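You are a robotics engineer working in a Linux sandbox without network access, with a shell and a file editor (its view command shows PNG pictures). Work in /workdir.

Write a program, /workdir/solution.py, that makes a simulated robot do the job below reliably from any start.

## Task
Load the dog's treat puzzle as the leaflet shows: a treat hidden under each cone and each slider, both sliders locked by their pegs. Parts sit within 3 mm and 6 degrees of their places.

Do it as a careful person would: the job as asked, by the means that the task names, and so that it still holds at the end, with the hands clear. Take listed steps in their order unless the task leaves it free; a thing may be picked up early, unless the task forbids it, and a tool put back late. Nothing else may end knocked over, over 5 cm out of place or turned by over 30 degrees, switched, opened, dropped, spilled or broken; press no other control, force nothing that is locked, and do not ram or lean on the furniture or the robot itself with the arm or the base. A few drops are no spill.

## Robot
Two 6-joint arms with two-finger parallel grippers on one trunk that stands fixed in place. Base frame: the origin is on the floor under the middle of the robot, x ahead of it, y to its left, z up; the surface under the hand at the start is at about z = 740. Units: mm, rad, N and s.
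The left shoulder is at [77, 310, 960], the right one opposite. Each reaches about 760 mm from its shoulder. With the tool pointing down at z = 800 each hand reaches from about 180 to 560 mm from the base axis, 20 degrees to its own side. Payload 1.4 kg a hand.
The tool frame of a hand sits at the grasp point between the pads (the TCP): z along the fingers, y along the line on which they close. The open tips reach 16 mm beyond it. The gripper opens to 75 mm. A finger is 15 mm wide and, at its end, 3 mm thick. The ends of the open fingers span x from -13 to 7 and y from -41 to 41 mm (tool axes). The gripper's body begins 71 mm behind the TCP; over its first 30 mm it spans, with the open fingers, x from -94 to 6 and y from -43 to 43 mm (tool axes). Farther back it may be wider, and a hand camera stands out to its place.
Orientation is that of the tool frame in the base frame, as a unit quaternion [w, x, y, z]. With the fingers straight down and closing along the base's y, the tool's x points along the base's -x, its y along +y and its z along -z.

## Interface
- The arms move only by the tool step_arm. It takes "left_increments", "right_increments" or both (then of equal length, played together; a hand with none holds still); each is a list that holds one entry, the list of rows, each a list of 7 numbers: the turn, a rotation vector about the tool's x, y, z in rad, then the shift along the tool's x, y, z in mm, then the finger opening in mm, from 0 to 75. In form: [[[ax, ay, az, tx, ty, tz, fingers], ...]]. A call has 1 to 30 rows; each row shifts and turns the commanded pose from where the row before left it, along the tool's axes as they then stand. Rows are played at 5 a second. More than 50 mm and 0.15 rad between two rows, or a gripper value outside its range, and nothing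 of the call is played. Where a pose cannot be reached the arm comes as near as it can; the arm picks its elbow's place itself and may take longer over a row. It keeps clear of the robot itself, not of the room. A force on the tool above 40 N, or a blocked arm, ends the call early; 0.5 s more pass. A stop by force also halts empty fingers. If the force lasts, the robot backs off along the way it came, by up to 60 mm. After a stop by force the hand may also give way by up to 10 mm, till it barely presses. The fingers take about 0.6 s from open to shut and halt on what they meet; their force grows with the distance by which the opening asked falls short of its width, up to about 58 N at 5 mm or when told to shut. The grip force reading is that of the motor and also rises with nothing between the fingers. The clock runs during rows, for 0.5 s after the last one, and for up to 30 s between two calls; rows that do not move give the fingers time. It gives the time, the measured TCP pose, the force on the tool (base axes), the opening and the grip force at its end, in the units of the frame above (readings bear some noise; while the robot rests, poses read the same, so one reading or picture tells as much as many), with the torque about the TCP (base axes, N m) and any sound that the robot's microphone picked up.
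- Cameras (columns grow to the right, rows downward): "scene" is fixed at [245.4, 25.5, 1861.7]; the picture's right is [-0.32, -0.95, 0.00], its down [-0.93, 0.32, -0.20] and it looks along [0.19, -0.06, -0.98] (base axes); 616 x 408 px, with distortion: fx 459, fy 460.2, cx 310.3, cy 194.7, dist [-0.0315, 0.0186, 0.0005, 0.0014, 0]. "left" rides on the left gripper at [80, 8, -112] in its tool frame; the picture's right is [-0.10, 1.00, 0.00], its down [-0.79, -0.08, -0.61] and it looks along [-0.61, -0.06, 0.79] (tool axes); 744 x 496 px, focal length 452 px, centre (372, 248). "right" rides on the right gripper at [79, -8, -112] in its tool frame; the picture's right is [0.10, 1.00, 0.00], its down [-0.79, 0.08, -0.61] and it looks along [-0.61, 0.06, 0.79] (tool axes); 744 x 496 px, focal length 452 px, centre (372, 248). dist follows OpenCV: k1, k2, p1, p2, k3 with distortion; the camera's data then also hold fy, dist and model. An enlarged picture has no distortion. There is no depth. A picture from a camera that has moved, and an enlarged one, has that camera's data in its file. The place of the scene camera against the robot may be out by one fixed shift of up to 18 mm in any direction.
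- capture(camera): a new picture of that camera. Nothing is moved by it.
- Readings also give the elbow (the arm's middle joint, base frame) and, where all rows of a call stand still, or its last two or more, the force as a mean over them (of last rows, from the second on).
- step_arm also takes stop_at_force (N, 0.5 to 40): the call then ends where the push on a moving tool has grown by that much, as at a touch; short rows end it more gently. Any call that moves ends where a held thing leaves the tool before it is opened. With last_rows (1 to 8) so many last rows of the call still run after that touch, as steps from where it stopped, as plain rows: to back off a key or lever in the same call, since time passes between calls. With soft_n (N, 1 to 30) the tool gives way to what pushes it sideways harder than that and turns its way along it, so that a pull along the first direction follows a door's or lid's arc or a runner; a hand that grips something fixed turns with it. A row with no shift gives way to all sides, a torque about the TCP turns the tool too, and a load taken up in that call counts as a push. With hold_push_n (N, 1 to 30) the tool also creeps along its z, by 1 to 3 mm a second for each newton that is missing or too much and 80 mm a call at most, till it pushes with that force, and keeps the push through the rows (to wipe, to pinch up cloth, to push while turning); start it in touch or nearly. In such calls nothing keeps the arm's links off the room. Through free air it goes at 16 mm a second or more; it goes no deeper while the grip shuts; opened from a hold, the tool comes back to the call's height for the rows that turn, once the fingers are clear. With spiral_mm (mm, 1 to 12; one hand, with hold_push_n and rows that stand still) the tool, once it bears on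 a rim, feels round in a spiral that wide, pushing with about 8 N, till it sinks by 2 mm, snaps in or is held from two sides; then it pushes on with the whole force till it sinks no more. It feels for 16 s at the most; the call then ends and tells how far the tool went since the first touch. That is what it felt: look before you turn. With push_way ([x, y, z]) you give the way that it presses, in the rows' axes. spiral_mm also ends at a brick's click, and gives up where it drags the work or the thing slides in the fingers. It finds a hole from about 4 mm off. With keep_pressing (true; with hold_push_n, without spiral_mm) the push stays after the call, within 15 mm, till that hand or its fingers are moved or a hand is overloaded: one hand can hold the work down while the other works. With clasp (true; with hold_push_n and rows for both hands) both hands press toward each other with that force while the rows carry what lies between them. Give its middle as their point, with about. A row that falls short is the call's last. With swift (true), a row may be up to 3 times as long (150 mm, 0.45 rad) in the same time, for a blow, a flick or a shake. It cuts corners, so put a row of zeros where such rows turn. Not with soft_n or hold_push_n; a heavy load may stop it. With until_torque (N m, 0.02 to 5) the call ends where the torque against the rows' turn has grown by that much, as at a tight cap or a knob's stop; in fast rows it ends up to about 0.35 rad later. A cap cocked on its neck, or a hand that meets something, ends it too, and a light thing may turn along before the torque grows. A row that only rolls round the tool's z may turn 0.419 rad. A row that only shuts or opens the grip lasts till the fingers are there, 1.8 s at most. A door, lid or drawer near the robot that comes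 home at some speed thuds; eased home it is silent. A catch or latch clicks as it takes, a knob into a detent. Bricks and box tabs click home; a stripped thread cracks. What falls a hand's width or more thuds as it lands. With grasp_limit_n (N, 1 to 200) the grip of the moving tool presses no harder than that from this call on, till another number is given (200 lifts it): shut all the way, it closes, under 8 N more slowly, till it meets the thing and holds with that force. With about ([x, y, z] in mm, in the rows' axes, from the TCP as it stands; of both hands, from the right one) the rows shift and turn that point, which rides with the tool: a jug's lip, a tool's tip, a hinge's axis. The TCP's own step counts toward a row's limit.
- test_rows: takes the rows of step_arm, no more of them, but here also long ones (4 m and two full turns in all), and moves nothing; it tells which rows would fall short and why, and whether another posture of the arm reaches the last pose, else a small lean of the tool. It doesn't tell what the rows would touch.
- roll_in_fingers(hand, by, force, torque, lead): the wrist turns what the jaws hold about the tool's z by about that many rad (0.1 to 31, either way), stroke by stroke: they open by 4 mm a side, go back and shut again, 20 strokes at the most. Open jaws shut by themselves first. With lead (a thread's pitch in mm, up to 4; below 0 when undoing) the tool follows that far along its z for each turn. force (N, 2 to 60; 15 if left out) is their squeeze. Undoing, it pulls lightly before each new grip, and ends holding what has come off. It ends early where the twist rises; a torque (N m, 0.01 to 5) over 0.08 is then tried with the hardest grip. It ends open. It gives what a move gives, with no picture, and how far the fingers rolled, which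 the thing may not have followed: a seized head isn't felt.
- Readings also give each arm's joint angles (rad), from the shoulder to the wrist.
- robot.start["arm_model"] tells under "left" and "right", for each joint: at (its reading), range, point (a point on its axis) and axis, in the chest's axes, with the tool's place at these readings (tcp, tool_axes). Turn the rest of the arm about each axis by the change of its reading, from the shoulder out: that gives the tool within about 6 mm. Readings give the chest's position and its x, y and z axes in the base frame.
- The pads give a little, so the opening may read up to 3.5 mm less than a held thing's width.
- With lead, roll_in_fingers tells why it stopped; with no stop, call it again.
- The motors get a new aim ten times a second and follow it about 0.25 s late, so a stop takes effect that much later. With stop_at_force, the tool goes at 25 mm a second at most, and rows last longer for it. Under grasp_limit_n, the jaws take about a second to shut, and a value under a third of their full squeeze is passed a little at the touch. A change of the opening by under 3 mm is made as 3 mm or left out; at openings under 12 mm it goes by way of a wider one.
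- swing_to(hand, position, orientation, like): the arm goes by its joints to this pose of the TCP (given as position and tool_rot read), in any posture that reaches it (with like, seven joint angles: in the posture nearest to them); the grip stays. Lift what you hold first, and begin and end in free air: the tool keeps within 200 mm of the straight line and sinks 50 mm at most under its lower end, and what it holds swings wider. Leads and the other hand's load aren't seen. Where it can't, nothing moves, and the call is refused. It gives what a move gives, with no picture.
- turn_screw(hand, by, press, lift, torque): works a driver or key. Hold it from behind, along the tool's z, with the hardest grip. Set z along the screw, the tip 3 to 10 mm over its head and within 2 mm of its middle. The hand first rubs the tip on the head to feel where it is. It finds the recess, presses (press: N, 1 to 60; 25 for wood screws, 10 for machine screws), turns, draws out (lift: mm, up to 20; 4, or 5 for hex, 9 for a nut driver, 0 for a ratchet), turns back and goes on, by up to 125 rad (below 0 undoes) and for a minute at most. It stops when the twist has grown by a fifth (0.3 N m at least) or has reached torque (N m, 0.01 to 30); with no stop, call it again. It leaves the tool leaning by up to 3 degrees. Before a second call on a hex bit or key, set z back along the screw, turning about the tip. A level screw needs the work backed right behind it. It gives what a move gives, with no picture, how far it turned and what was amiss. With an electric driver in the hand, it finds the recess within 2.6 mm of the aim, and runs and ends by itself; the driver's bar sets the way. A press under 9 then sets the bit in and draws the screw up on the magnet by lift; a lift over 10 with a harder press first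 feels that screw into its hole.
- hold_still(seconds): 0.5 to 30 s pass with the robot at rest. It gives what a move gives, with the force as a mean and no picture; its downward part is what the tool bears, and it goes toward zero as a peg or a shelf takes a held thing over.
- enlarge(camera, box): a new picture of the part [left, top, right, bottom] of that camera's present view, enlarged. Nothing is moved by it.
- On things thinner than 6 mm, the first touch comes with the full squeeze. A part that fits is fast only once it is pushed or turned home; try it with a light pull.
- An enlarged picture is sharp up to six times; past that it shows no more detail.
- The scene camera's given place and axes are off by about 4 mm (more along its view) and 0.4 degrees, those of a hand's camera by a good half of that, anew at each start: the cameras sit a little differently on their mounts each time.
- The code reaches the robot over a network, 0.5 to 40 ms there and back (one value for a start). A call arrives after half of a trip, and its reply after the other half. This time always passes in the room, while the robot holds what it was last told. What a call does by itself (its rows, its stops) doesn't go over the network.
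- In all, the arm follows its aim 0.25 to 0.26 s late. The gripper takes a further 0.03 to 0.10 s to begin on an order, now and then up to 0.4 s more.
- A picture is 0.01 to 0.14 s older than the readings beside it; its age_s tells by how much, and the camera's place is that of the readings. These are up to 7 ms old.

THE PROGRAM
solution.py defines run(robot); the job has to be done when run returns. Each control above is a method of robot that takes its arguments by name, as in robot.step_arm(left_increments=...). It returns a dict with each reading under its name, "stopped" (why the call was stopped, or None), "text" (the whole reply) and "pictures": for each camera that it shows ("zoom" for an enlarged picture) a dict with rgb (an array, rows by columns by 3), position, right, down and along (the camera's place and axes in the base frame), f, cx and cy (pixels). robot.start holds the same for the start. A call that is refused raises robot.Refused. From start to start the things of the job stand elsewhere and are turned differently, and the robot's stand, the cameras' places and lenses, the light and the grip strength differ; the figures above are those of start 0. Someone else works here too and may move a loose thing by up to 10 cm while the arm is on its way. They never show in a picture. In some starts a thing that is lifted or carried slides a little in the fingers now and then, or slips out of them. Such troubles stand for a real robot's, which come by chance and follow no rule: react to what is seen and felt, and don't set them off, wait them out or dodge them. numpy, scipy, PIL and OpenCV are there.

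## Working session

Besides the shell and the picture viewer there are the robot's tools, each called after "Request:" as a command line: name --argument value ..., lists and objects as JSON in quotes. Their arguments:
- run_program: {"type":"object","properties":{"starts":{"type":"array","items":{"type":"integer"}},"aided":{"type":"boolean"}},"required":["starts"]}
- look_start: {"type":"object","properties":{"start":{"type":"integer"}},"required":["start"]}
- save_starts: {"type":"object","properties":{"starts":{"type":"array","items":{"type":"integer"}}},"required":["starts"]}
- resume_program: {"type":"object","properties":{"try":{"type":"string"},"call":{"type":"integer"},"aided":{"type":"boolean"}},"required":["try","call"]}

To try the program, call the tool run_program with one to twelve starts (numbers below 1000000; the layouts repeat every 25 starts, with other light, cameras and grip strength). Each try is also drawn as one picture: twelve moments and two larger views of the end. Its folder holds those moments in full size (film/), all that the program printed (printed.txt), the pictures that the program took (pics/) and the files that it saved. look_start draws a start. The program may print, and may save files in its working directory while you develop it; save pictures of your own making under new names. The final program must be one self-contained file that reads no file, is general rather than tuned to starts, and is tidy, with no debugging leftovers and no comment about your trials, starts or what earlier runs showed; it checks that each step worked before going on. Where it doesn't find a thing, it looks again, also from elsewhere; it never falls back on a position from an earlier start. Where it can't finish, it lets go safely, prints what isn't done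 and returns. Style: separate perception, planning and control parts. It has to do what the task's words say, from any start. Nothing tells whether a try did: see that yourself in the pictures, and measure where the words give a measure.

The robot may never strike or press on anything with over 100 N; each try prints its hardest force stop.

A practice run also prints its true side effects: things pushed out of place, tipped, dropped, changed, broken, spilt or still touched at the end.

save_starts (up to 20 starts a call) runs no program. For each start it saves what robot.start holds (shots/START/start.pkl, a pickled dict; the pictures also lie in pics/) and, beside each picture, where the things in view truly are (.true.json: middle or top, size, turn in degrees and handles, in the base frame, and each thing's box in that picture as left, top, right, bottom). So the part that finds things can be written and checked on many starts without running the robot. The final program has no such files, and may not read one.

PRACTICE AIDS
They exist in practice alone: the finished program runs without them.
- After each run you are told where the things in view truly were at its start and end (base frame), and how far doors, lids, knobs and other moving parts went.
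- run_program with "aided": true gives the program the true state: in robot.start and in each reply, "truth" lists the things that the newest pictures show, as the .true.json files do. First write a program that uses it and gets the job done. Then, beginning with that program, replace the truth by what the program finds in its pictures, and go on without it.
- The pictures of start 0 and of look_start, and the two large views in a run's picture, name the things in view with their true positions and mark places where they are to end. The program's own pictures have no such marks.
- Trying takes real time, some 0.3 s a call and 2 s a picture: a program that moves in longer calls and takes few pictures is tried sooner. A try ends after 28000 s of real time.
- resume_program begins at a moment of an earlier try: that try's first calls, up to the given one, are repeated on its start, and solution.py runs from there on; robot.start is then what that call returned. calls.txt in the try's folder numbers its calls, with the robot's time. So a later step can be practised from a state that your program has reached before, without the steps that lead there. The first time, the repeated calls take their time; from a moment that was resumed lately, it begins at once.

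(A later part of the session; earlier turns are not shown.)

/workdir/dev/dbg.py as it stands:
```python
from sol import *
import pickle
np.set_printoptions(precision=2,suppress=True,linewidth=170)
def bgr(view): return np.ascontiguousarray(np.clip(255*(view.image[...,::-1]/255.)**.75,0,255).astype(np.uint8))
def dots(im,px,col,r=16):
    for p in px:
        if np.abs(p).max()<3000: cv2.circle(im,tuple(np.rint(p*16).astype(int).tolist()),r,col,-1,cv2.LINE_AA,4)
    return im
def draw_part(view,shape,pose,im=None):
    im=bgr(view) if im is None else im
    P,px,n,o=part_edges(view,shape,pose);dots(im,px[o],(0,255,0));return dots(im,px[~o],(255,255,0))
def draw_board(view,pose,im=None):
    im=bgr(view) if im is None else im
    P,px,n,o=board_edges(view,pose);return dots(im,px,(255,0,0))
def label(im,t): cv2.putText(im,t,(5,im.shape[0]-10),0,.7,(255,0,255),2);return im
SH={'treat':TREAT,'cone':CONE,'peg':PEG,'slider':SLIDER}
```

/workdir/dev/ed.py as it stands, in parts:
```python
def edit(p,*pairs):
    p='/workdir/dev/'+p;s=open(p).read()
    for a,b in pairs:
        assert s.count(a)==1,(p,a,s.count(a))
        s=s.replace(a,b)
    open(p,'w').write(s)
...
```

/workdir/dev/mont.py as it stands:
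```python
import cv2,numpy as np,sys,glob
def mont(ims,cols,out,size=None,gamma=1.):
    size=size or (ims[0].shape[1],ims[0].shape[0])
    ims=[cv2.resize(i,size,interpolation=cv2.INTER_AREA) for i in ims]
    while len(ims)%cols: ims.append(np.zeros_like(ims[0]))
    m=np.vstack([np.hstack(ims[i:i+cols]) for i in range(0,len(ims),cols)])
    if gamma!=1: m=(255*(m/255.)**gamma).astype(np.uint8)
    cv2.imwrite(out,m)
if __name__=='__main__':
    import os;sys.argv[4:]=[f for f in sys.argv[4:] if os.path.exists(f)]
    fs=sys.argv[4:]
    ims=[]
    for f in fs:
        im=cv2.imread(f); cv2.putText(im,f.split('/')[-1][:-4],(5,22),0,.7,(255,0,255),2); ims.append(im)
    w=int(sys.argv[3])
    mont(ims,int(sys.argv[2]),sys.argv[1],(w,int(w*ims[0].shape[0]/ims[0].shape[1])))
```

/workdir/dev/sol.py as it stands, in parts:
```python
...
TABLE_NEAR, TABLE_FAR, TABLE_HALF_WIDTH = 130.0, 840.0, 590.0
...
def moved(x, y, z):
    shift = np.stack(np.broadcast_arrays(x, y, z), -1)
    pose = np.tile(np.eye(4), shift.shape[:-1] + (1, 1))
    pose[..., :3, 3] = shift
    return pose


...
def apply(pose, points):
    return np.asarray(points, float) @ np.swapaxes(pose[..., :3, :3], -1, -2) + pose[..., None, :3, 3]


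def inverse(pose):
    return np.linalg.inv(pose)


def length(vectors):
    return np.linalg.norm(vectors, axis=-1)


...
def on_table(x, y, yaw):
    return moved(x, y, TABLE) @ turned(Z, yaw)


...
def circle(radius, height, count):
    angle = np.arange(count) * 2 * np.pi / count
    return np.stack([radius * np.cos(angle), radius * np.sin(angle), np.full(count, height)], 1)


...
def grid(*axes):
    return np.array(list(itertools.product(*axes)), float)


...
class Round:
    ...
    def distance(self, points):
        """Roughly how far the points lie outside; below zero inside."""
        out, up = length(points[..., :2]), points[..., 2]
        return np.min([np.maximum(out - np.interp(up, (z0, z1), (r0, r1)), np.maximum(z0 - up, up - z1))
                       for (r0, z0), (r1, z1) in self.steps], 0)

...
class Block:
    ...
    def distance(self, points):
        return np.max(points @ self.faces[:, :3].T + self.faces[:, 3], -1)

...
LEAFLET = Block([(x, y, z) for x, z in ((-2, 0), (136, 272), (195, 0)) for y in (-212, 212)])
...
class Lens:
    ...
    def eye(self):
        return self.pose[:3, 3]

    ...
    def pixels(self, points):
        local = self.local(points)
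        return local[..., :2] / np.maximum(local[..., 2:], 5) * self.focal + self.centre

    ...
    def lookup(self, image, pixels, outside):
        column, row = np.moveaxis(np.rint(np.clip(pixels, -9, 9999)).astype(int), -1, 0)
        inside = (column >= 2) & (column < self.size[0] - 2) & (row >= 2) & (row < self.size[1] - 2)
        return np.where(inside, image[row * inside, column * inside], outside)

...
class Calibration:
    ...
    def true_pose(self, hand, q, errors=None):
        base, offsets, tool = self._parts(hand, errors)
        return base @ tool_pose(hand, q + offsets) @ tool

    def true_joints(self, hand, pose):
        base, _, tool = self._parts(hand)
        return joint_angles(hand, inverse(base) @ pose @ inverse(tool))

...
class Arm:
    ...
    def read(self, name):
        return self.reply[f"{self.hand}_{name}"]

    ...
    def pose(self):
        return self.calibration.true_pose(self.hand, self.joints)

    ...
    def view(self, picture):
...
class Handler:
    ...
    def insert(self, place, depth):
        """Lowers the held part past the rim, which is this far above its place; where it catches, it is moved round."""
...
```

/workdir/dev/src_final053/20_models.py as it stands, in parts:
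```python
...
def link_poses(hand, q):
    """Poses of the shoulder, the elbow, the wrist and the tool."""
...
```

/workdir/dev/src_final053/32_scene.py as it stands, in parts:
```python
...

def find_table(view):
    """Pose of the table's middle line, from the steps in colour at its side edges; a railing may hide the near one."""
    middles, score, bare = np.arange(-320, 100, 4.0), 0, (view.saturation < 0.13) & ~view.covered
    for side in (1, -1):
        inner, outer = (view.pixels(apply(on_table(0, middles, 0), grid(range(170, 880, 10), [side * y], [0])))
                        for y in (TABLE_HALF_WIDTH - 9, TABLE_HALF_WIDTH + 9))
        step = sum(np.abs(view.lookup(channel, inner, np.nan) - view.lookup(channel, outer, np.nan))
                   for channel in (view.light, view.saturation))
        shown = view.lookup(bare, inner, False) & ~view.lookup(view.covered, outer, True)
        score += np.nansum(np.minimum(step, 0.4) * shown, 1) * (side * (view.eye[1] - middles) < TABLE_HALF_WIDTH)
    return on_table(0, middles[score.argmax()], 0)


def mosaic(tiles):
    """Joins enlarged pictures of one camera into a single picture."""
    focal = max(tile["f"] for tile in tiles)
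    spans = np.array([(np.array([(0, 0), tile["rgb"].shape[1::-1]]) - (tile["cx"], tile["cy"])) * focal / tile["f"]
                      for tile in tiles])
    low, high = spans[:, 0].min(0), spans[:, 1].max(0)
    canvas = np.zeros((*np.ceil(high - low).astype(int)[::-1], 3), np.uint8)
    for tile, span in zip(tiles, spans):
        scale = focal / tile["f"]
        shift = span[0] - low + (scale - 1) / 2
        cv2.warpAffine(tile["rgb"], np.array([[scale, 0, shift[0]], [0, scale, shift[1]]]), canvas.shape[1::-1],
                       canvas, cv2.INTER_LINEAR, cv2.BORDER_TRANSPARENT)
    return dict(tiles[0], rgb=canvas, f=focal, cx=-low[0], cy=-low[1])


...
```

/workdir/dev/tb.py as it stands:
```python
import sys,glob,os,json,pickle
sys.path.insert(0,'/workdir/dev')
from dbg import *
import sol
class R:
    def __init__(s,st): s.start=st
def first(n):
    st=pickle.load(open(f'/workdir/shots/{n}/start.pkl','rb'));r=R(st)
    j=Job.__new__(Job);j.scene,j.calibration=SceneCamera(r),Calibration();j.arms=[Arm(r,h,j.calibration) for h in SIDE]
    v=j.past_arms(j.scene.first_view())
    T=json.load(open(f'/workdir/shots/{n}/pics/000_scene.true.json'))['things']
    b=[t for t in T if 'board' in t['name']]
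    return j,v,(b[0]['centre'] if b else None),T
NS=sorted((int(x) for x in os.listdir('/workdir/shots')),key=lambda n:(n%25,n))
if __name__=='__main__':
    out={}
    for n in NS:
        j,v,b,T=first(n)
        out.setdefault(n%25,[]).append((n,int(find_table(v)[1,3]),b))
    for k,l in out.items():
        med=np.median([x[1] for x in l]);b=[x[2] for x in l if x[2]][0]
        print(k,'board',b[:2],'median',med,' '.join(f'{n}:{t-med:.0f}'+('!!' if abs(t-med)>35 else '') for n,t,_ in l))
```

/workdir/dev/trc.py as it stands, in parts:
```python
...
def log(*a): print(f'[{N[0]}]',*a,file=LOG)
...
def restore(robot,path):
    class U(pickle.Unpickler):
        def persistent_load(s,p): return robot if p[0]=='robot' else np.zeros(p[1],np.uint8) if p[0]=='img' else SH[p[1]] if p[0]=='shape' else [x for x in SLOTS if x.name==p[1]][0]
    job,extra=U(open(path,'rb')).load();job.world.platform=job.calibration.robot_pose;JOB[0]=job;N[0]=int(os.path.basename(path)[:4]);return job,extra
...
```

View /tmp/m.png

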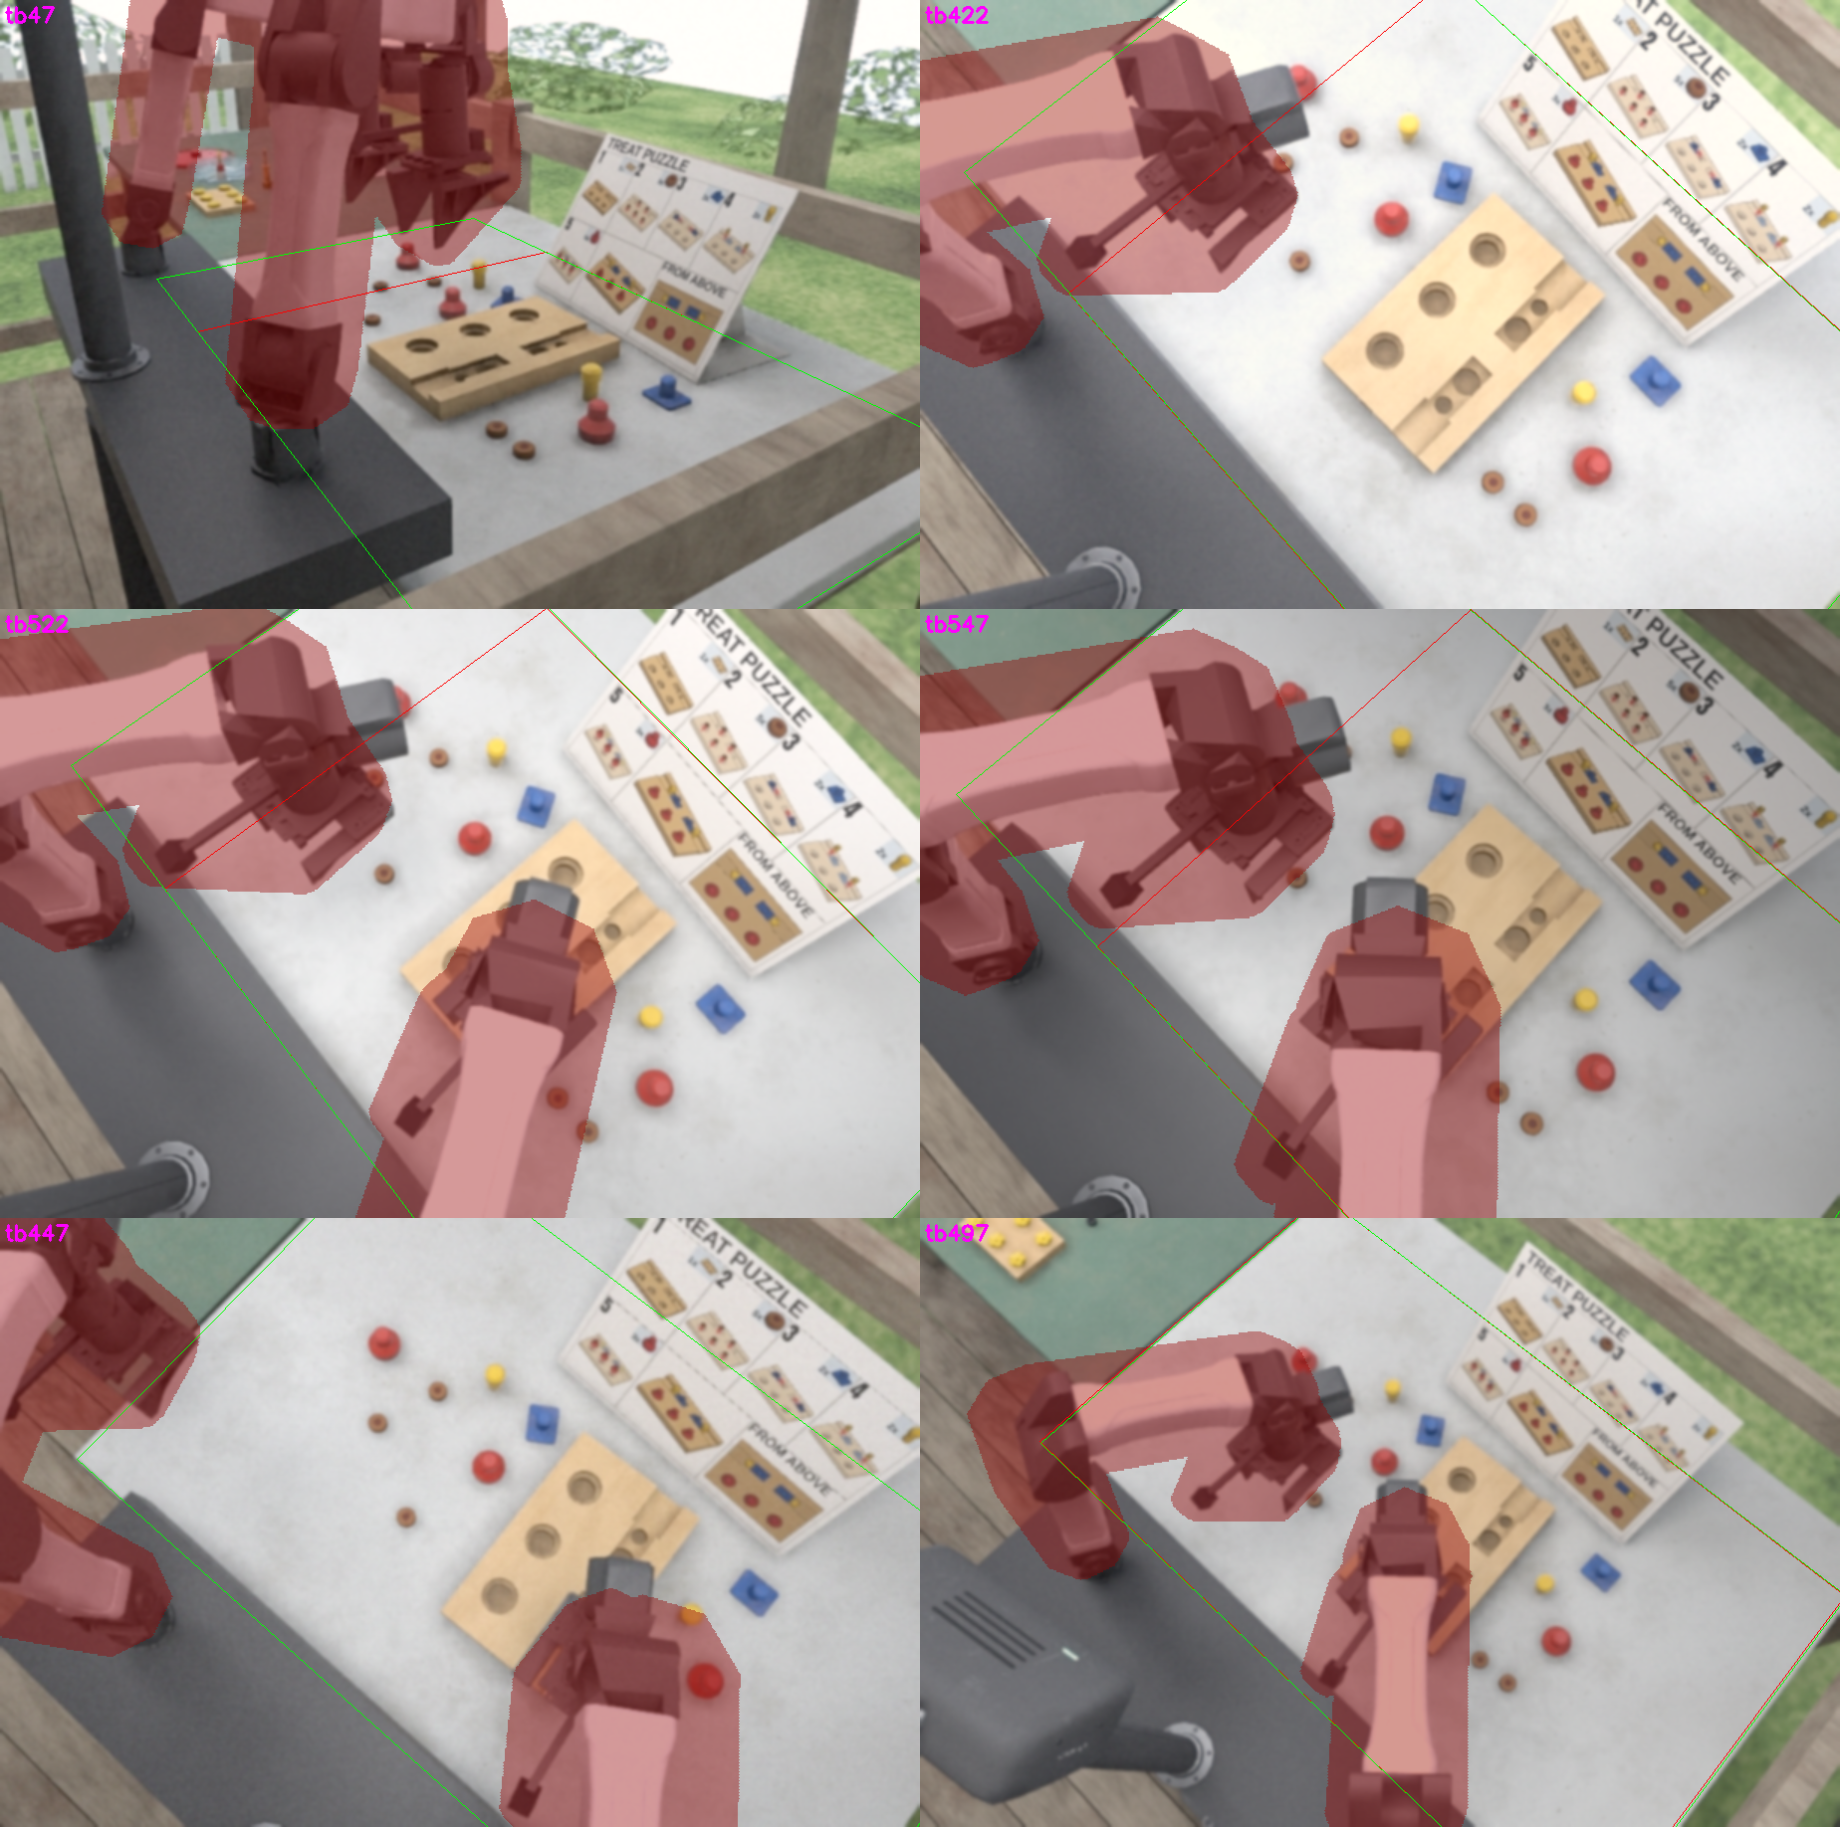

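```bash
cd /workdir/dev; grep -n "def arm_pieces" -B32 -A22 src/20_models.py; grep -n "class View" -A62 src/30_perception.py; grep -n "def table_white" -A14 src/30_perception.py
```

```text
39-    elbow = bend + ELBOW_KINK
40-    return np.stack([swing, lift, elbow, pitch - lift - elbow, -np.arcsin(np.clip(rest[..., 1, 2], -1, 1)),
41-                     np.arctan2(rest[..., 1, 0], rest[..., 1, 1])], -1)
42-
43-
44-def finger_corners(opening, side, depth):
45-    """Corners of one finger's cross-section at this depth behind its tip, in the tool frame."""
46-    faces = opening / 2 + np.array([0, np.interp(depth, (0, 16, 71), (3, 5, 22))])
47-    return grid([-6.5 - 0.9 * depth, 5.5 + 0.03 * depth], side * faces, [TIP - depth])
48-
49-
50-def finger_points(opening, depths):
51-    sections = [finger_corners(opening, side, depth) for side in (1, -1) for depth in depths]
52-    return np.vstack(sections + [(section[:2] + section[2:]) / 2 for section in sections])
53-
54-
55-def body_points(hand, opening):
56-    """Points on the fingers' roots, the gripper's body and the camera, in the tool frame."""
57-    body = grid([-94, -45, 8], [-45, -15, 15, 45], [-58, -100])
58-    camera = grid([0], np.array([-11, 11]) + 8 * SIDE[hand], [0])
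59-    outline = [(101.5, 0, -123), (89, 0, -107), (73, 0, -120), (50, 0, -116), (25, 0, -116)]
60-    motor = grid([-75, -13], [-25, 25], [-140, -190, -240])
61-    return np.vstack([finger_points(opening, (27, 40, 55, 71)), body, motor] + [camera + spot for spot in outline])
62-
63-
64-def in_sight(points):
65-    """Which of these points, given in the tool frame, the hand's camera sees past the open fingers."""
66-    up, side, ahead = np.moveaxis(apply(inverse(CAMERA), points), -1, 0)
67-    past_fingers = (up > 0.12 * ahead) | (np.abs(side) < 0.2 * ahead) & (up > -0.3 * ahead)
68-    return (np.abs(side) < 0.75 * ahead) & (up < 0.5 * ahead) & past_fingers
69-
70-
71:def arm_pieces(hand, q):
72-    """Convex pieces that hold the whole arm, with a margin."""
73-    upper, elbow, wrist, tool = link_poses(hand, q)
74-    ball = 62 * unit(grid(*[(-1, 0, 1)] * 3))
75-    joints = [pose[:3, 3] for pose in (upper, elbow, elbow @ moved(-60, 0, 0), wrist, tool @ moved(-44, 0, -150))]
76-    gripper = apply(tool, np.vstack([body_points(hand, WIDE_OPEN), tip_points(WIDE_OPEN)]))
77-    links = [np.vstack([a + ball, b + ball]) for a, b in zip(joints, joints[1:])]
78-    return links + [np.vstack(gripper[:, None] + ball / 5)]
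79-
80-
81-def by_faces(pose):
82-    """Whether a part, given in the tool frame, has its axis along the closing line."""
83-    return abs(pose[1, 2]) > 0.7
84-
85-
86-def between_fingers(shape, pose):
87-    """A part's pose in the tool frame once the pads have closed on it: square to them and midway between them."""
88-    axis = pose[:3, 2]
89-    squared = unit(axis * ((0, 1, 0) if by_faces(pose) else (1, 0, 1)))
90-    centred = nudged(pose @ shape.middle, [*np.cross(axis, squared), 0, 0, 0])
91-    centred[1, 3] = 0
92-    return centred @ inverse(shape.middle)
93-
77:class View(Lens):
78-    """A white-balanced picture with its colour classes and a mask of what is covered."""
79-
80-    def __init__(self, picture, pose, white):
81-        super().__init__(picture, pose)
82-        balanced = (picture["rgb"].astype(np.float32) + 3) * np.float32(white.mean() / white)
83-        self.image = cv2.GaussianBlur(balanced, (0, 0), 0.9)
84-        red, green, blue = np.moveaxis(np.log(cv2.GaussianBlur(balanced, (0, 0), 1.2)), -1, 0)
85-        self.light = (red + green + blue) / 3
86-        self.warmth = red - blue
87-        self.saturation = np.hypot(red - green, green - blue)
88-        hue = np.degrees(np.arctan2(green - blue, red - green))
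89-        self.colour = {name: (hue > low) & (hue < high) & (self.saturation > least)
90-                       for name, (low, high, least) in COLOURS.items()}
91-        glare = (picture["rgb"][..., 0] > 242) & (hue > 46) & (hue < 105) & (np.abs(self.saturation - 0.32) < 0.22)
92-        self.colour["peg"] = binary_fill_holes(self.colour["peg"] & ~glare)
93-        self.colour["wood"] |= glare & ~self.colour["peg"]
94-        self.covered = np.zeros(hue.shape, bool)
95-        self.board = None
96-
97-    def shows(self, points):
98-        """Which of these points are not hidden by the board, if its pose in this view is known."""
99-        if self.board is None:
100-            return np.ones(len(points), bool)
101-        to_board = inverse(self.board)
102-        return BOARD.shown(apply(to_board, points), apply(to_board, [self.eye])[0])
103-
104-    def profiles(self, pixels, normals, reach):
105-        """Colours along short lines across the edges, at half-pixel steps."""
106-        steps = np.arange(-reach - 4, reach + 4.01, 0.5)
107-        lines = (pixels[:, None] + normals[:, None] * steps[:, None]).astype(np.float32)
108-        if not len(lines):
109-            return lines, np.zeros(lines.shape[:2] + (3,))
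110-        colours = cv2.remap(self.image, lines[..., 0], lines[..., 1], cv2.INTER_CUBIC, borderMode=cv2.BORDER_REPLICATE)
111-        return lines, colours
112-
113-
114-def table_white(picture, pose, bare):
115-    """The colour of the table in this picture, at the spots that the test calls bare; None if too few show."""
116-    lens = Lens(picture, pose)
117-    pixels = grid(range(4, lens.size[0], 8), range(4, lens.size[1], 8)).astype(int)
118-    colours = cv2.blur(picture["rgb"], (5, 5))[pixels[:, 1], pixels[:, 0]] + 3.0
119-    colours = colours[bare(lens.at_height(pixels, TABLE)) & (colours.min(1) > 50) & (colours.max(1) < 250)]
120-    if len(colours) < 200:
121-        return None
122-    colours = colours[colours.mean(1) >= np.median(colours.mean(1))]
123-    return np.median(colours / colours.mean(1, keepdims=True), 0)
124-
125-
126-# ---------------------------------------------------------------- perception: fitting edges
127-
128-@dataclass
129-class Fit:
130-    pose: np.ndarray
131-    matched: int
132-    expected: int
133-    score: float
134-
135-    @property
136-    def share(self):
137-        return self.matched / max(self.expected, 30)
138-
139-
114:def table_white(picture, pose, bare):
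115-    """The colour of the table in this picture, at the spots that the test calls bare; None if too few show."""
116-    lens = Lens(picture, pose)
117-    pixels = grid(range(4, lens.size[0], 8), range(4, lens.size[1], 8)).astype(int)
118-    colours = cv2.blur(picture["rgb"], (5, 5))[pixels[:, 1], pixels[:, 0]] + 3.0
119-    colours = colours[bare(lens.at_height(pixels, TABLE)) & (colours.min(1) > 50) & (colours.max(1) < 250)]
120-    if len(colours) < 200:
121-        return None
122-    colours = colours[colours.mean(1) >= np.median(colours.mean(1))]
123-    return np.median(colours / colours.mean(1, keepdims=True), 0)
124-
125-
126-# ---------------------------------------------------------------- perception: fitting edges
127-
128-@dataclass
```

```bash
cd /workdir/dev; sed -n 1,40p src/20_models.py; cat > /tmp/t2.py <<'E'
import sys;sys.path.insert(0,'/workdir/dev')
from tb import *
for n in (47,422,522,547,447,497):
    j,v,b,T=first(n);im=cv2.resize(bgr(v),None,fx=1.5,fy=1.5)
    for arm in j.arms:
        up,el,wr,tool=link_poses(arm.hand,arm.joints)
        for d,c in (((70,0,-70),(0,0,255)),((70,0,70),(0,255,0)),((0,0,0),(255,0,0)),((70,0,0),(255,0,255)),((0,0,70),(255,255,0))):
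            p=v.pixels(apply(wr,[d]))[0]*1.5;cv2.circle(im,tuple(p.astype(int).tolist()),5,c,-1)
    cv2.imwrite(f'/tmp/tb{n}.png',im)
E
python3 /tmp/t2.py; python3 mont.py /tmp/m.png 3 620 /tmp/tb{47,422,522,547,447,497}.png
```

```text
# ---------------------------------------------------------------- models: the robot

UPPER_ARM, FOREARM, ELBOW_KINK = 264.0, np.hypot(60, 245), np.arctan2(60, 245)
JOINT_LOW = np.array([-2.5, -1.5, ELBOW_KINK, -1.53, -1.53, -2.06])
JOINT_HIGH = np.array([2.5, 2.0, 3.0, 1.53, 1.53, 2.06])
TIP, TIP_ROUNDING = 16.0, 0.55
WIDE_OPEN = 75.0
CAMERA = moved(80, 0, -112) @ turned(Y, -0.657)


def shoulder(hand):
    return np.array([60.0, 300.0 * SIDE[hand], 960.0])


def link_poses(hand, q):
    """Poses of the shoulder, the elbow, the wrist and the tool."""
    q = np.moveaxis(q, -1, 0)
    upper = moved(*shoulder(hand)) @ turned(Z, q[0]) @ moved(20, 0, 0) @ turned(Y, q[1])
    elbow = upper @ moved(0, 0, UPPER_ARM) @ turned(Y, q[2])
    wrist = elbow @ moved(-60, 0, 245) @ turned(Y, q[3])
    tool = wrist @ moved(0, 0, 74) @ turned(X, q[4]) @ turned(Z, q[5]) @ moved(44, 0, 166.3)
    return upper, elbow, wrist, tool


def tool_pose(hand, q):
    return link_poses(hand, q)[-1]


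def joint_angles(hand, tool):
    """Inverse kinematics; a pose beyond reach comes out with a straight elbow."""
    wrist = (tool @ moved(-44, 0, -166.3))[..., :3, 3] - shoulder(hand)
    swing = np.arctan2(wrist[..., 1], wrist[..., 0])
    rest = turned(Z, -swing) @ tool
    pitch = np.arctan2(rest[..., 0, 2], rest[..., 2, 2]) % (2 * np.pi)
    out = length(wrist[..., :2]) - 20 - 74 * np.sin(pitch)
    up = wrist[..., 2] - 74 * np.cos(pitch)
    bend = np.arccos(np.clip((out ** 2 + up ** 2 - UPPER_ARM ** 2 - FOREARM ** 2) / (2 * UPPER_ARM * FOREARM), -1, 1))
    lift = np.arctan2(out, up) - np.arctan2(FOREARM * np.sin(bend), UPPER_ARM + FOREARM * np.cos(bend))
    elbow = bend + ELBOW_KINK
    return np.stack([swing, lift, elbow, pitch - lift - elbow, -np.arcsin(np.clip(rest[..., 1, 2], -1, 1)),
```

View /tmp/m.png

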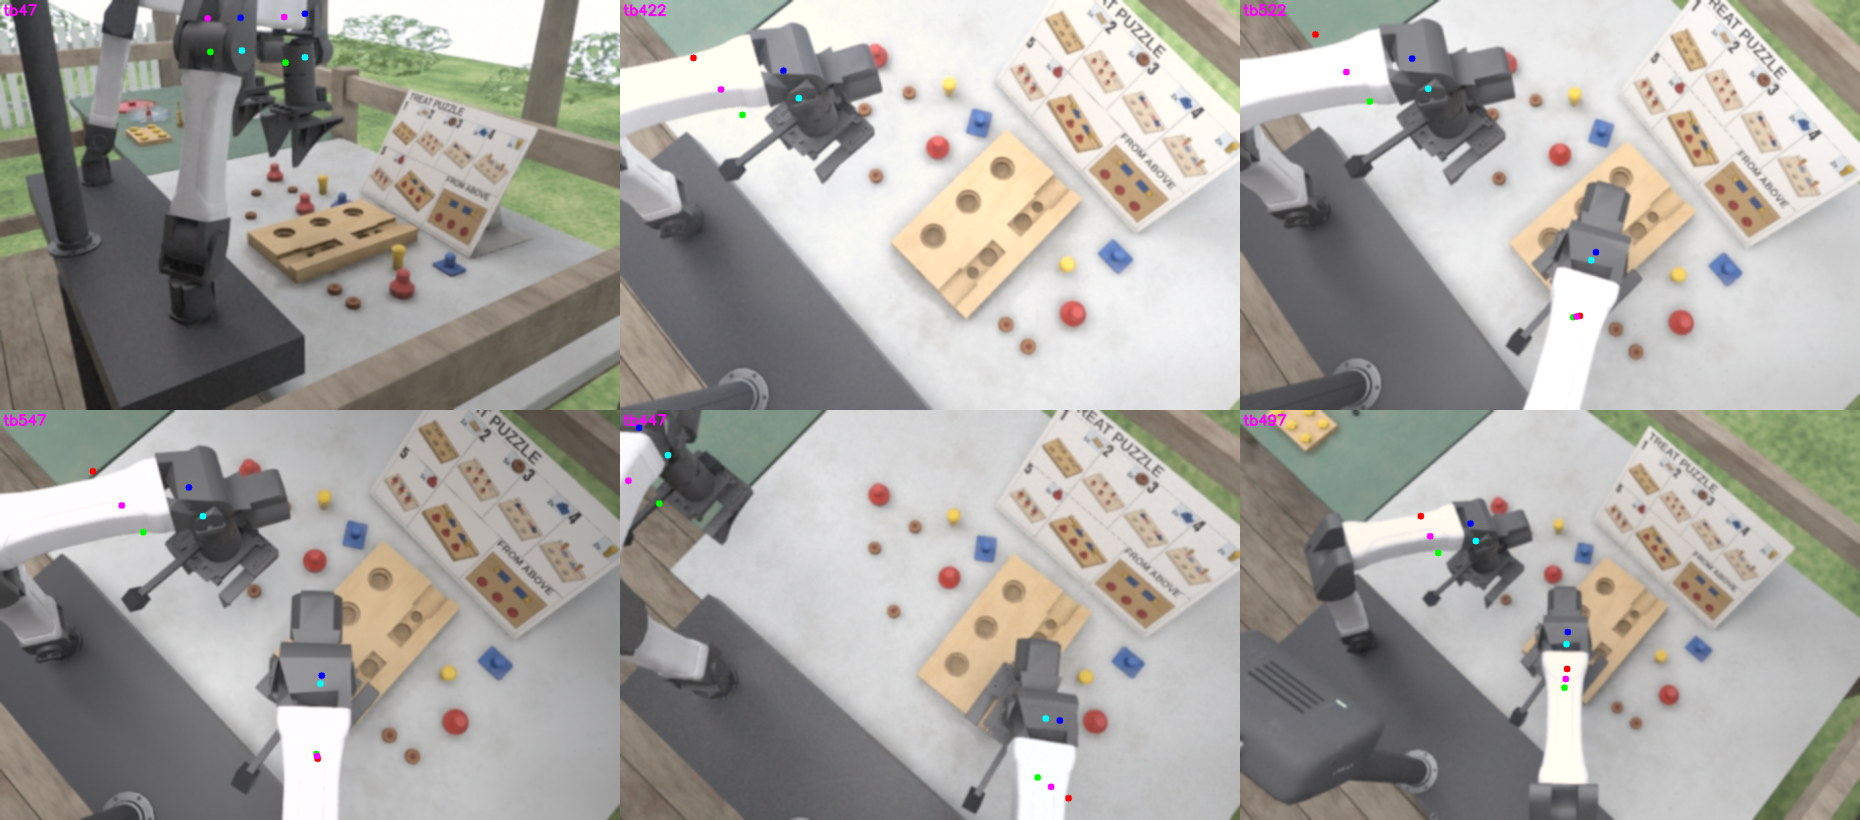

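```bash
cd /workdir/dev; cat > p2.py <<'E'
from ed import *
edit('src/20_models.py',
('''    joints = [pose[:3, 3] for pose in (upper, elbow, elbow @ moved(-60, 0, 0), wrist, tool @ moved(-44, 0, -150))]
''','''    joints = [pose[:3, 3] for pose in (upper, elbow, elbow @ moved(-60, 0, 0), wrist, wrist @ moved(-55, 0, 74),
                                       tool @ moved(-44, 0, -190))]
'''))
s=open('src/32_scene.py').read()
a=s.index('def find_table');b=s.index('def mosaic')
s=s[:a]+'''def find_table(view):
    """Pose of the table's middle line: the colour steps at its side edges, and no bare table shows beyond them."""
    middles, score = np.arange(-320, 100, 4.0), 0
    bare = (view.saturation < 0.13) & ~view.covered & (view.light > np.percentile(view.light, 90) - 0.9)
    for side in (1, -1):
        inner, outer, *beyond = (view.pixels(apply(on_table(0, middles, 0), grid(
            range(170, 880, 10), [side * (TABLE_HALF_WIDTH + margin)], [0]))) for margin in (-9, 9, 40, 70, 100))
        step = sum(np.abs(view.lookup(channel, inner, np.nan) - view.lookup(channel, outer, np.nan))
                   for channel in (view.light, view.saturation))
        shown = view.lookup(bare, inner, False) & ~view.lookup(view.covered, outer, True)
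        steps = np.nansum(np.minimum(step, 0.4) * shown, 1)
        spill = np.mean([view.lookup(bare, pixels, False).sum(1) for pixels in beyond], 0)
        score += steps * (side * (view.eye[1] - middles) < TABLE_HALF_WIDTH) - 0.3 * spill
    global SC; SC=score
    return on_table(0, middles[score.argmax()], 0)


'''+s[b:]
open('src/32_scene.py','w').write(s)
E
python3 p2.py; python3 build.py; cat > /tmp/t3.py <<'E'
import sys;sys.path.insert(0,'/workdir/dev')
from tb import *
out={}
M=np.arange(-320,100,4.0)
for n in NS:
    j,v,b,T=first(n);t=find_table(v)[1,3];sc=sol.SC
    out.setdefault(n%25,[]).append((n,t,sc.max(),sc.max()-sc[np.abs(M-t)>50].max()))
for k,l in out.items():
    med=np.median([x[1] for x in l])
    print(k,'median',med,' '.join(f'{n}:{t-med:.0f}({m:.0f})'+('!!' if abs(t-med)>35 else '') for n,t,s,m in l))
E
python3 /tmp/t3.py
```

```text
0 median -104.0 0:8(41) 125:-4(14) 150:-28(15) 175:-4(19) 200:8(38) 225:4(18) 250:-28(4) 275:0(36) 300:4(18)
1 median -108.0 1:-4(18) 126:0(28) 151:8(58) 176:0(13) 201:0(28) 226:-16(28) 251:0(8) 276:-12(11) 301:16(32)
2 median -160.0 2:-12(4) 127:0(38) 152:0(26) 177:0(39) 202:-24(6) 227:-4(28) 252:-8(46) 277:4(39) 302:4(23)
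3 median -60.0 3:0(31) 128:20(27) 153:-4(42) 178:-4(20) 203:-12(20) 228:0(21) 253:12(24) 278:12(22) 303:16(39)
4 median -152.0 4:4(28) 129:0(30) 154:0(20) 179:-16(51) 204:16(37) 229:-8(46) 254:8(45) 279:-4(52) 304:-4(38)
5 median -108.0 5:-4(29) 130:4(33) 155:-16(8) 180:-4(35) 205:0(27) 230:4(30) 255:12(20) 280:8(14) 305:-8(26)
6 median -148.0 6:4(51) 131:0(33) 156:-8(19) 181:-12(26) 206:0(18) 231:8(9) 256:12(36) 281:-20(19) 306:4(50)
7 median -204.0 7:-4(38) 132:0(43) 157:0(10) 182:0(13) 207:4(36) 232:12(45) 257:8(21) 282:20(62) 307:0(38)
8 median -4.0 8:-4(21) 133:-4(21) 158:0(27) 183:-8(18) 208:0(22) 233:-8(20) 258:16(25) 283:8(31) 308:8(30)
9 median -60.0 9:4(20) 134:-12(38) 159:4(27) 184:4(44) 209:0(14) 234:16(28) 259:-4(5) 284:-12(43) 309:0(10)
10 median -48.0 10:0(32) 110:-8(19) 135:4(15) 160:0(35) 185:-232(4)!! 210:0(34) 235:8(3) 260:-12(14) 285:0(22) 310:-28(46) 335:-24(19) 360:-8(32) 385:0(32)
11 median -156.0 11:8(62) 136:0(35) 161:20(8) 186:-4(36) 211:-12(35) 236:8(36) 261:-12(34) 286:-8(4) 311:4(19)
12 median -152.0 412:4(28) 437:-8(37) 462:8(43) 487:0(27) 512:-12(8) 537:-4(31) 562:8(39)
13 median -152.0 413:-20(6) 438:-4(32) 463:-16(31) 488:0(35) 513:4(16) 538:12(7) 563:0(41)
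14 median -156.0 414:20(42) 439:0(30) 464:-8(36) 489:0(30) 514:0(30) 539:0(3) 564:0(40)
15 median -52.0 415:-20(14) 440:0(7) 465:0(17) 490:-28(9) 515:0(13) 540:-28(8) 565:24(10)
16 median -108.0 416:0(12) 441:4(35) 466:-20(8) 491:4(8) 516:-12(33) 541:12(32) 566:0(32)
17 median -156.0 417:8(30) 442:0(31) 467:4(30) 492:-4(41) 517:0(22) 542:20(33) 567:0(23)
18 median -212.0 418:16(19) 443:-8(26) 468:-4(58) 493:12(25) 518:-4(20) 543:0(16) 568:12(34)
19 median -220.0 19:-4(10) 44:-8(14) 69:12(40) 94:0(15) 119:8(30)
20 median -208.0 420:4(27) 445:-12(29) 470:0(32) 495:16(45) 520:-8(32) 545:0(61) 570:-8(32)
21 median -108.0 421:-8(38) 446:-4(23) 471:12(40) 496:20(5) 521:0(10) 546:-4(36) 571:16(3)
22 median -8.0 47:28(3) 422:4(2) 447:-4(10) 472:0(33) 497:0(34) 522:4(2) 547:0(2) 572:8(29) 597:-4(21) 622:-20(22)
23 median -108.0 423:-4(23) 448:-4(26) 473:0(36) 498:16(19) 523:0(8) 548:-12(9) 573:16(27)
```

```bash
cd /workdir/dev; cat > forces.py <<'E'
import sys,glob,os,re
sys.path.insert(0,'/workdir/dev');os.chdir('/tmp')
from trc import *
pat=re.compile(r'\[(\d+)\]   step (\w) n=(\d+) t=\d+ .*?F=\[([^\]]*)\].*lag \[([^\]]*)\] q \[([^\]]*)\]')
for d in sorted(sum((glob.glob(f'/workdir/runs/{a}*') for a in sys.argv[1:]),[])):
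    fs=sorted(glob.glob(d+'/state/*_step.pkl'))
    if len(fs)<4: continue
    try: job,_=restore(None,fs[3])
    except Exception: continue
    w=job.world;ctx='';big=[];gap=(999,0);fm=0
    for l in open(d+'/log.txt'):
        t=l.split()
        if len(t)>1 and t[1].isupper(): ctx=t[1]
        m=pat.match(l)
        if not m: continue
        F=np.array(m[4].split(),float);q=np.radians(np.array(m[6].split(),float));h='left' if m[2]=='l' else 'right'
        tool=job.calibration.true_pose(h,q);fm=max(fm,length(F))
        if length(F)>9 and tool[2,3]>815: big.append(f'{m[1]}:{ctx}:{length(F):.0f}N@{tool[:3,3].round()}')
        wr=link_poses(h,job.calibration.true_joints(h,tool))[2]
        pts=apply(wr,grid([-100],[-30,30],[44,104]))
        if w.leaflet is not None: gap=min(gap,(round(float(LEAFLET.distance(apply(inverse(w.leaflet),pts)).min())),int(m[1])))
    print(os.path.basename(d),'maxF',round(fm),'motor-leaflet',gap,big[:5])
E
python3 forces.py 041 043 050 051 052 058 059
```

```text
041_start75 maxF 6 motor-leaflet (128, 326) []
041_start76 maxF 6 motor-leaflet (102, 253) []
041_start77 maxF 12 motor-leaflet (132, 330) []
041_start78 maxF 7 motor-leaflet (171, 321) []
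041_start79 maxF 8 motor-leaflet (130, 386) []
041_start80 maxF 5 motor-leaflet (64, 454) []
041_start81 maxF 11 motor-leaflet (151, 442) []
041_start82 maxF 15 motor-leaflet (122, 262) []
041_start83 maxF 5 motor-leaflet (77, 300) []
041_start84 maxF 6 motor-leaflet (145, 302) []
041_start85 maxF 5 motor-leaflet (181, 215) []
041_start86 maxF 6 motor-leaflet (124, 251) []
043_start100 maxF 6 motor-leaflet (159, 365) []
043_start101 maxF 5 motor-leaflet (84, 368) []
043_start102 maxF 8 motor-leaflet (125, 424) []
043_start103 maxF 6 motor-leaflet (163, 319) []
043_start104 maxF 5 motor-leaflet (121, 288) []
043_start105 maxF 7 motor-leaflet (67, 544) []
043_start106 maxF 7 motor-leaflet (155, 473) []
043_start107 maxF 6 motor-leaflet (156, 546) []
043_start108 maxF 5 motor-leaflet (70, 322) []
043_start109 maxF 8 motor-leaflet (147, 421) []
043_start110 maxF 2 motor-leaflet (520, 2) []
043_start111 maxF 6 motor-leaflet (136, 273) []
050_start110 maxF 7 motor-leaflet (153, 354) []
050_start150 maxF 7 motor-leaflet (138, 461) []
050_start157 maxF 6 motor-leaflet (126, 296) []
050_start202 maxF 7 motor-leaflet (129, 324) []
050_start250 maxF 6 motor-leaflet (155, 360) []
050_start259 maxF 5 motor-leaflet (150, 364) []
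051_start125 maxF 3 motor-leaflet (172, 113) []
051_start130 maxF 2 motor-leaflet (145, 88) []
051_start135 maxF 3 motor-leaflet (241, 225) []
052_start110 maxF 21 motor-leaflet (153, 582) []
052_start126 maxF 6 motor-leaflet (92, 396) []
052_start127 maxF 6 motor-leaflet (121, 371) []
052_start128 maxF 6 motor-leaflet (153, 466) []
052_start129 maxF 8 motor-leaflet (133, 301) []
052_start131 maxF 7 motor-leaflet (147, 383) []
052_start132 maxF 8 motor-leaflet (143, 406) []
052_start133 maxF 6 motor-leaflet (67, 354) []
052_start134 maxF 6 motor-leaflet (140, 311) []
052_start135 maxF 4 motor-leaflet (202, 233) []
052_start136 maxF 6 motor-leaflet (130, 335) []
052_start250 maxF 6 motor-leaflet (151, 304) []
058_start12 maxF 6 motor-leaflet (159, 540) []
058_start19 maxF 5 motor-leaflet (141, 476) []
058_start194 maxF 8 motor-leaflet (141, 440) []
058_start44 maxF 7 motor-leaflet (138, 472) []
059_start37 maxF 7 motor-leaflet (160, 218) []
059_start38 maxF 27 motor-leaflet (135, 531) []
059_start39 maxF 5 motor-leaflet (112, 312) []
059_start40 maxF 6 motor-leaflet (167, 490) []
059_start41 maxF 6 motor-leaflet (160, 583) []
059_start42 maxF 5 motor-leaflet (130, 295) []
059_start43 maxF 7 motor-leaflet (147, 616) []
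059_start45 maxF 9 motor-leaflet (175, 100) []
059_start46 maxF 23 motor-leaflet (127, 225) []
059_start47 maxF 31 motor-leaflet (136, 326) ['53:SURVEY:25N@[ 302. -481.  910.]', '62:LOOK_AROUND:30N@[ 297. -487.  911.]', '89:SURVEY:25N@[ 298. -485.  910.]', '97:LOOK_AROUND:31N@[ 295. -488.  907.]']
059_start48 maxF 10 motor-leaflet (109, 541) []
059_start69 maxF 9 motor-leaflet (139, 497) []
```

```bash
cd /workdir/dev; cat > /tmp/t2.py <<'E'
import sys;sys.path.insert(0,'/workdir/dev')
from tb import *
M=np.arange(-320,100,4.0)
for n in (185,235,539,571,250,2):
    j,v,b,T=first(n);im=cv2.resize(bgr(v),None,fx=1.5,fy=1.5);cov=cv2.resize(v.covered.astype(np.uint8),None,fx=1.5,fy=1.5)>0
    im[cov]=im[cov]*0.6+(0,0,60)
    t=find_table(v)[1,3];sc=sol.SC;t2=M[np.where(np.abs(M-t)>50,sc,-99).argmax()]
    for m,c in ((t,(0,0,255)),(t2,(255,0,0))):
        for s in (1,-1):
            p=v.pixels(apply(on_table(0,m,0),[(170,s*590,0),(880,s*590,0)]))*1.5
            cv2.polylines(im,[p.astype(np.int32)],True,c,1)
    cv2.imwrite(f'/tmp/tb{n}.png',im)
E
python3 /tmp/t2.py; python3 mont.py /tmp/m.png 3 620 /tmp/tb{185,235,539,571,250,2}.png
```

```text
(no output)
```

View /tmp/m.png

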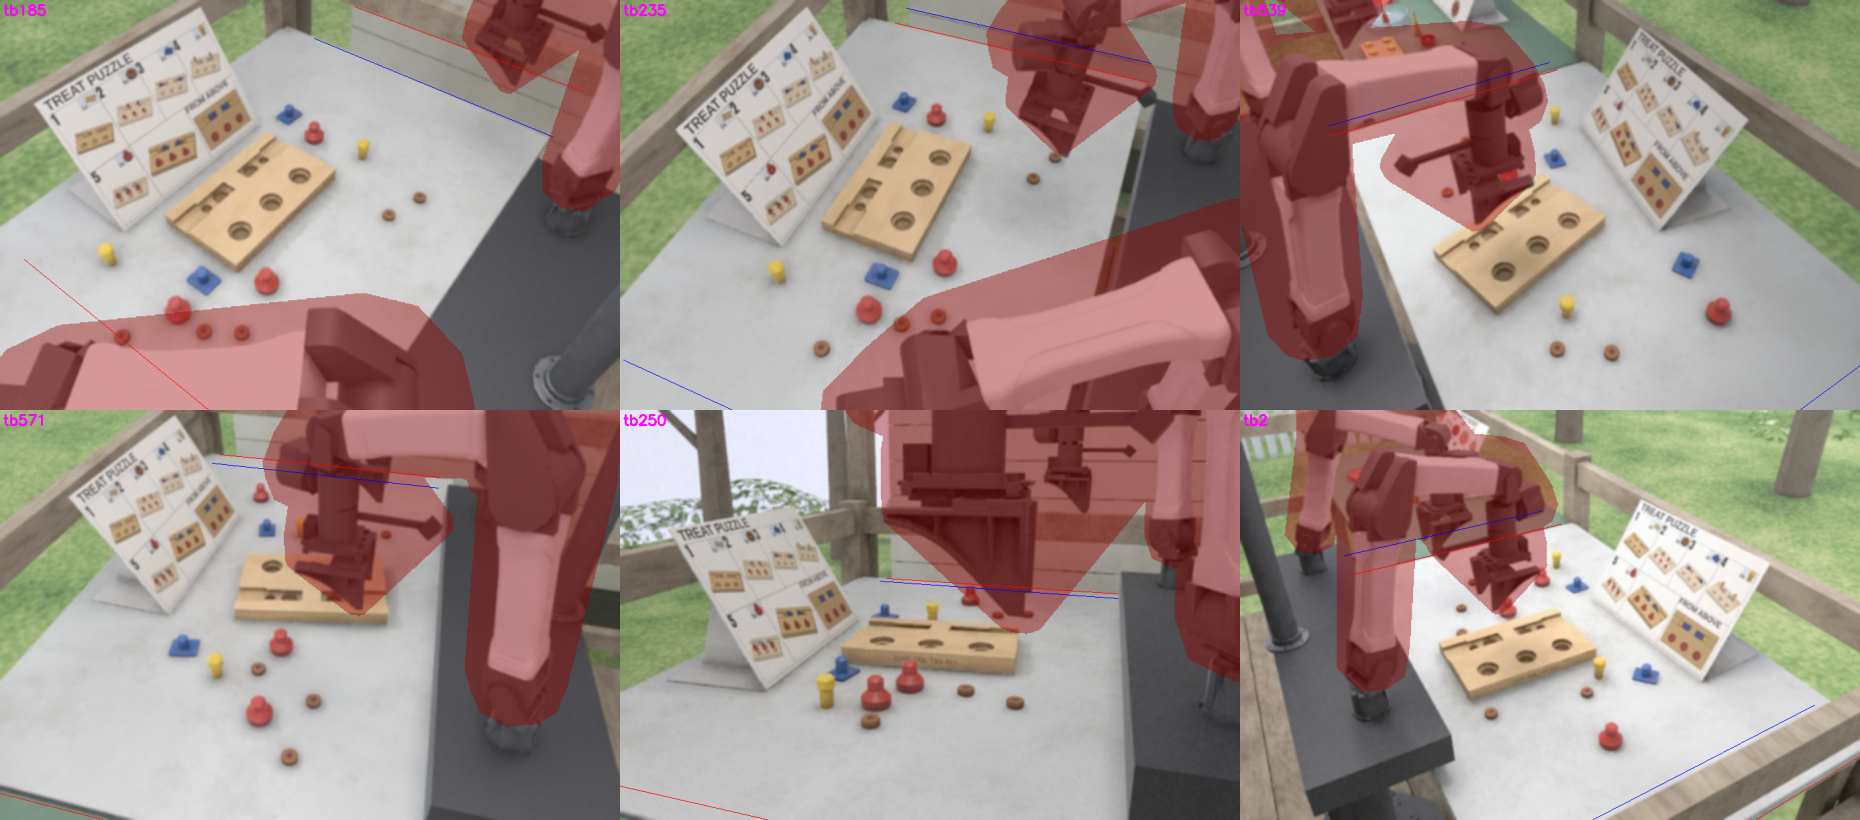

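```bash
cd /workdir/dev; cat > /tmp/t3.py <<'E'
import sys;sys.path.insert(0,'/workdir/dev')
from tb import *
M=np.arange(-320,100,4.0)
def scores(view,base,sp,cap):
    score=0;bare=(view.saturation < 0.13) & ~view.covered
    for side in (1,-1):
        inner, outer, *beyond = (view.pixels(apply(on_table(0, M, 0), grid(range(170, 880, 10), [side * (TABLE_HALF_WIDTH + margin)], [0]))) for margin in (-9, 9, 40, 70, 100))
        step = sum(np.abs(view.lookup(channel, inner, np.nan) - view.lookup(channel, outer, np.nan)) for channel in (view.light, view.saturation))
        shown = view.lookup(bare, inner, False) & ~view.lookup(view.covered, outer, True)
        steps = np.nansum((np.minimum(step, cap)-base) * shown, 1)
        spill = np.mean([view.lookup(bare, pixels, False).sum(1) for pixels in beyond], 0)
        ok=(side * (view.eye[1] - M) < TABLE_HALF_WIDTH)
        score += np.where(ok,steps,np.minimum(steps,0)*(base>0)) - sp * spill
    return score
V={n:first(n) for n in NS}
med={k:np.median([M[scores(V[n][1],0.1,0,0.4).argmax()] for n in NS if n%25==k]) for k in range(24)}
by={k:[V[n][2][1] for n in NS if n%25==k and V[n][2]][0] for k in range(24)}
print({k:int(by[k]-med[k]) for k in med})
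for base,sp,cap in ((0,0,.4),(0.06,0,.4),(0.1,0,.4),(0.15,0,.4),(0.1,0,.25),(0.1,0.05,.4),(0.1,0.1,.4),(0,0.15,.4)):
  for prior in (1000,120):
    bad=[];mg=[]
    for n in NS:
        sc=np.where(np.abs(M-by[n%25])<prior,scores(V[n][1],base,sp,cap),-99);t=M[sc.argmax()]
        if abs(t-med[n%25])>35: bad.append((n,int(t-med[n%25])))
        mg.append(sc[np.abs(M-med[n%25])<=35].max()-sc[np.abs(M-med[n%25])>50].max())
    print(base,sp,cap,prior,bad,np.sort(mg)[:8].round(1))
E
python3 /tmp/t3.py
```

```text
{0: 3, 1: -8, 2: 5, 3: -64, 4: -31, 5: -5, 6: -16, 7: -1, 8: -5, 9: -48, 10: -19, 11: -11, 12: -25, 13: -37, 14: 8, 15: 3, 16: -52, 17: 11, 18: -41, 19: 7, 20: 0, 21: 35, 22: -49, 23: 11}
0 0 0.4 1000 [(47, -282)] [-0.8  0.   0.9  1.1  1.4  1.6  2.1  2.5]
0 0 0.4 120 [] [0.9 1.3 1.3 1.4 1.9 2.1 2.6 3. ]
0.06 0 0.4 1000 [(47, -294)] [-0.6  1.1  1.5  1.6  1.6  2.2  2.4  3.7]
0.06 0 0.4 120 [] [0.7 1.2 1.5 1.6 1.6 2.4 2.9 3.7]
0.1 0 0.4 1000 [(47, 50)] [0.2 1.3 1.5 1.6 2.  2.4 2.4 3.3]
0.1 0 0.4 120 [(47, 50)] [0.5 1.3 1.5 1.6 2.  2.4 3.1 3.3]
0.15 0 0.4 1000 [(47, 50)] [-0.1  1.4  1.4  1.6  1.6  2.5  2.6  2.8]
0.15 0 0.4 120 [(47, 50)] [0.2 1.4 1.4 1.6 1.6 2.5 2.8 3.3]
0.1 0 0.25 1000 [] [0.3 0.9 0.9 1.  1.5 1.8 1.9 2. ]
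0.1 0 0.25 120 [] [0.4 0.9 0.9 1.  1.5 1.8 2.  2. ]
0.1 0.05 0.4 1000 [] [0.9 1.4 1.6 1.6 2.1 2.6 2.8 3.3]
0.1 0.05 0.4 120 [] [0.9 1.4 1.6 1.6 2.1 2.6 3.3 3.3]
0.1 0.1 0.4 1000 [] [1.3 1.5 1.6 1.6 2.2 2.7 3.2 3.3]
0.1 0.1 0.4 120 [] [1.3 1.5 1.6 1.6 2.2 2.7 3.2 3.3]
0 0.15 0.4 1000 [] [1.3 1.6 1.6 1.6 1.7 2.4 2.5 2.7]
0 0.15 0.4 120 [] [1.3 1.6 1.6 1.7 2.5 2.6 2.7 3.2]
```

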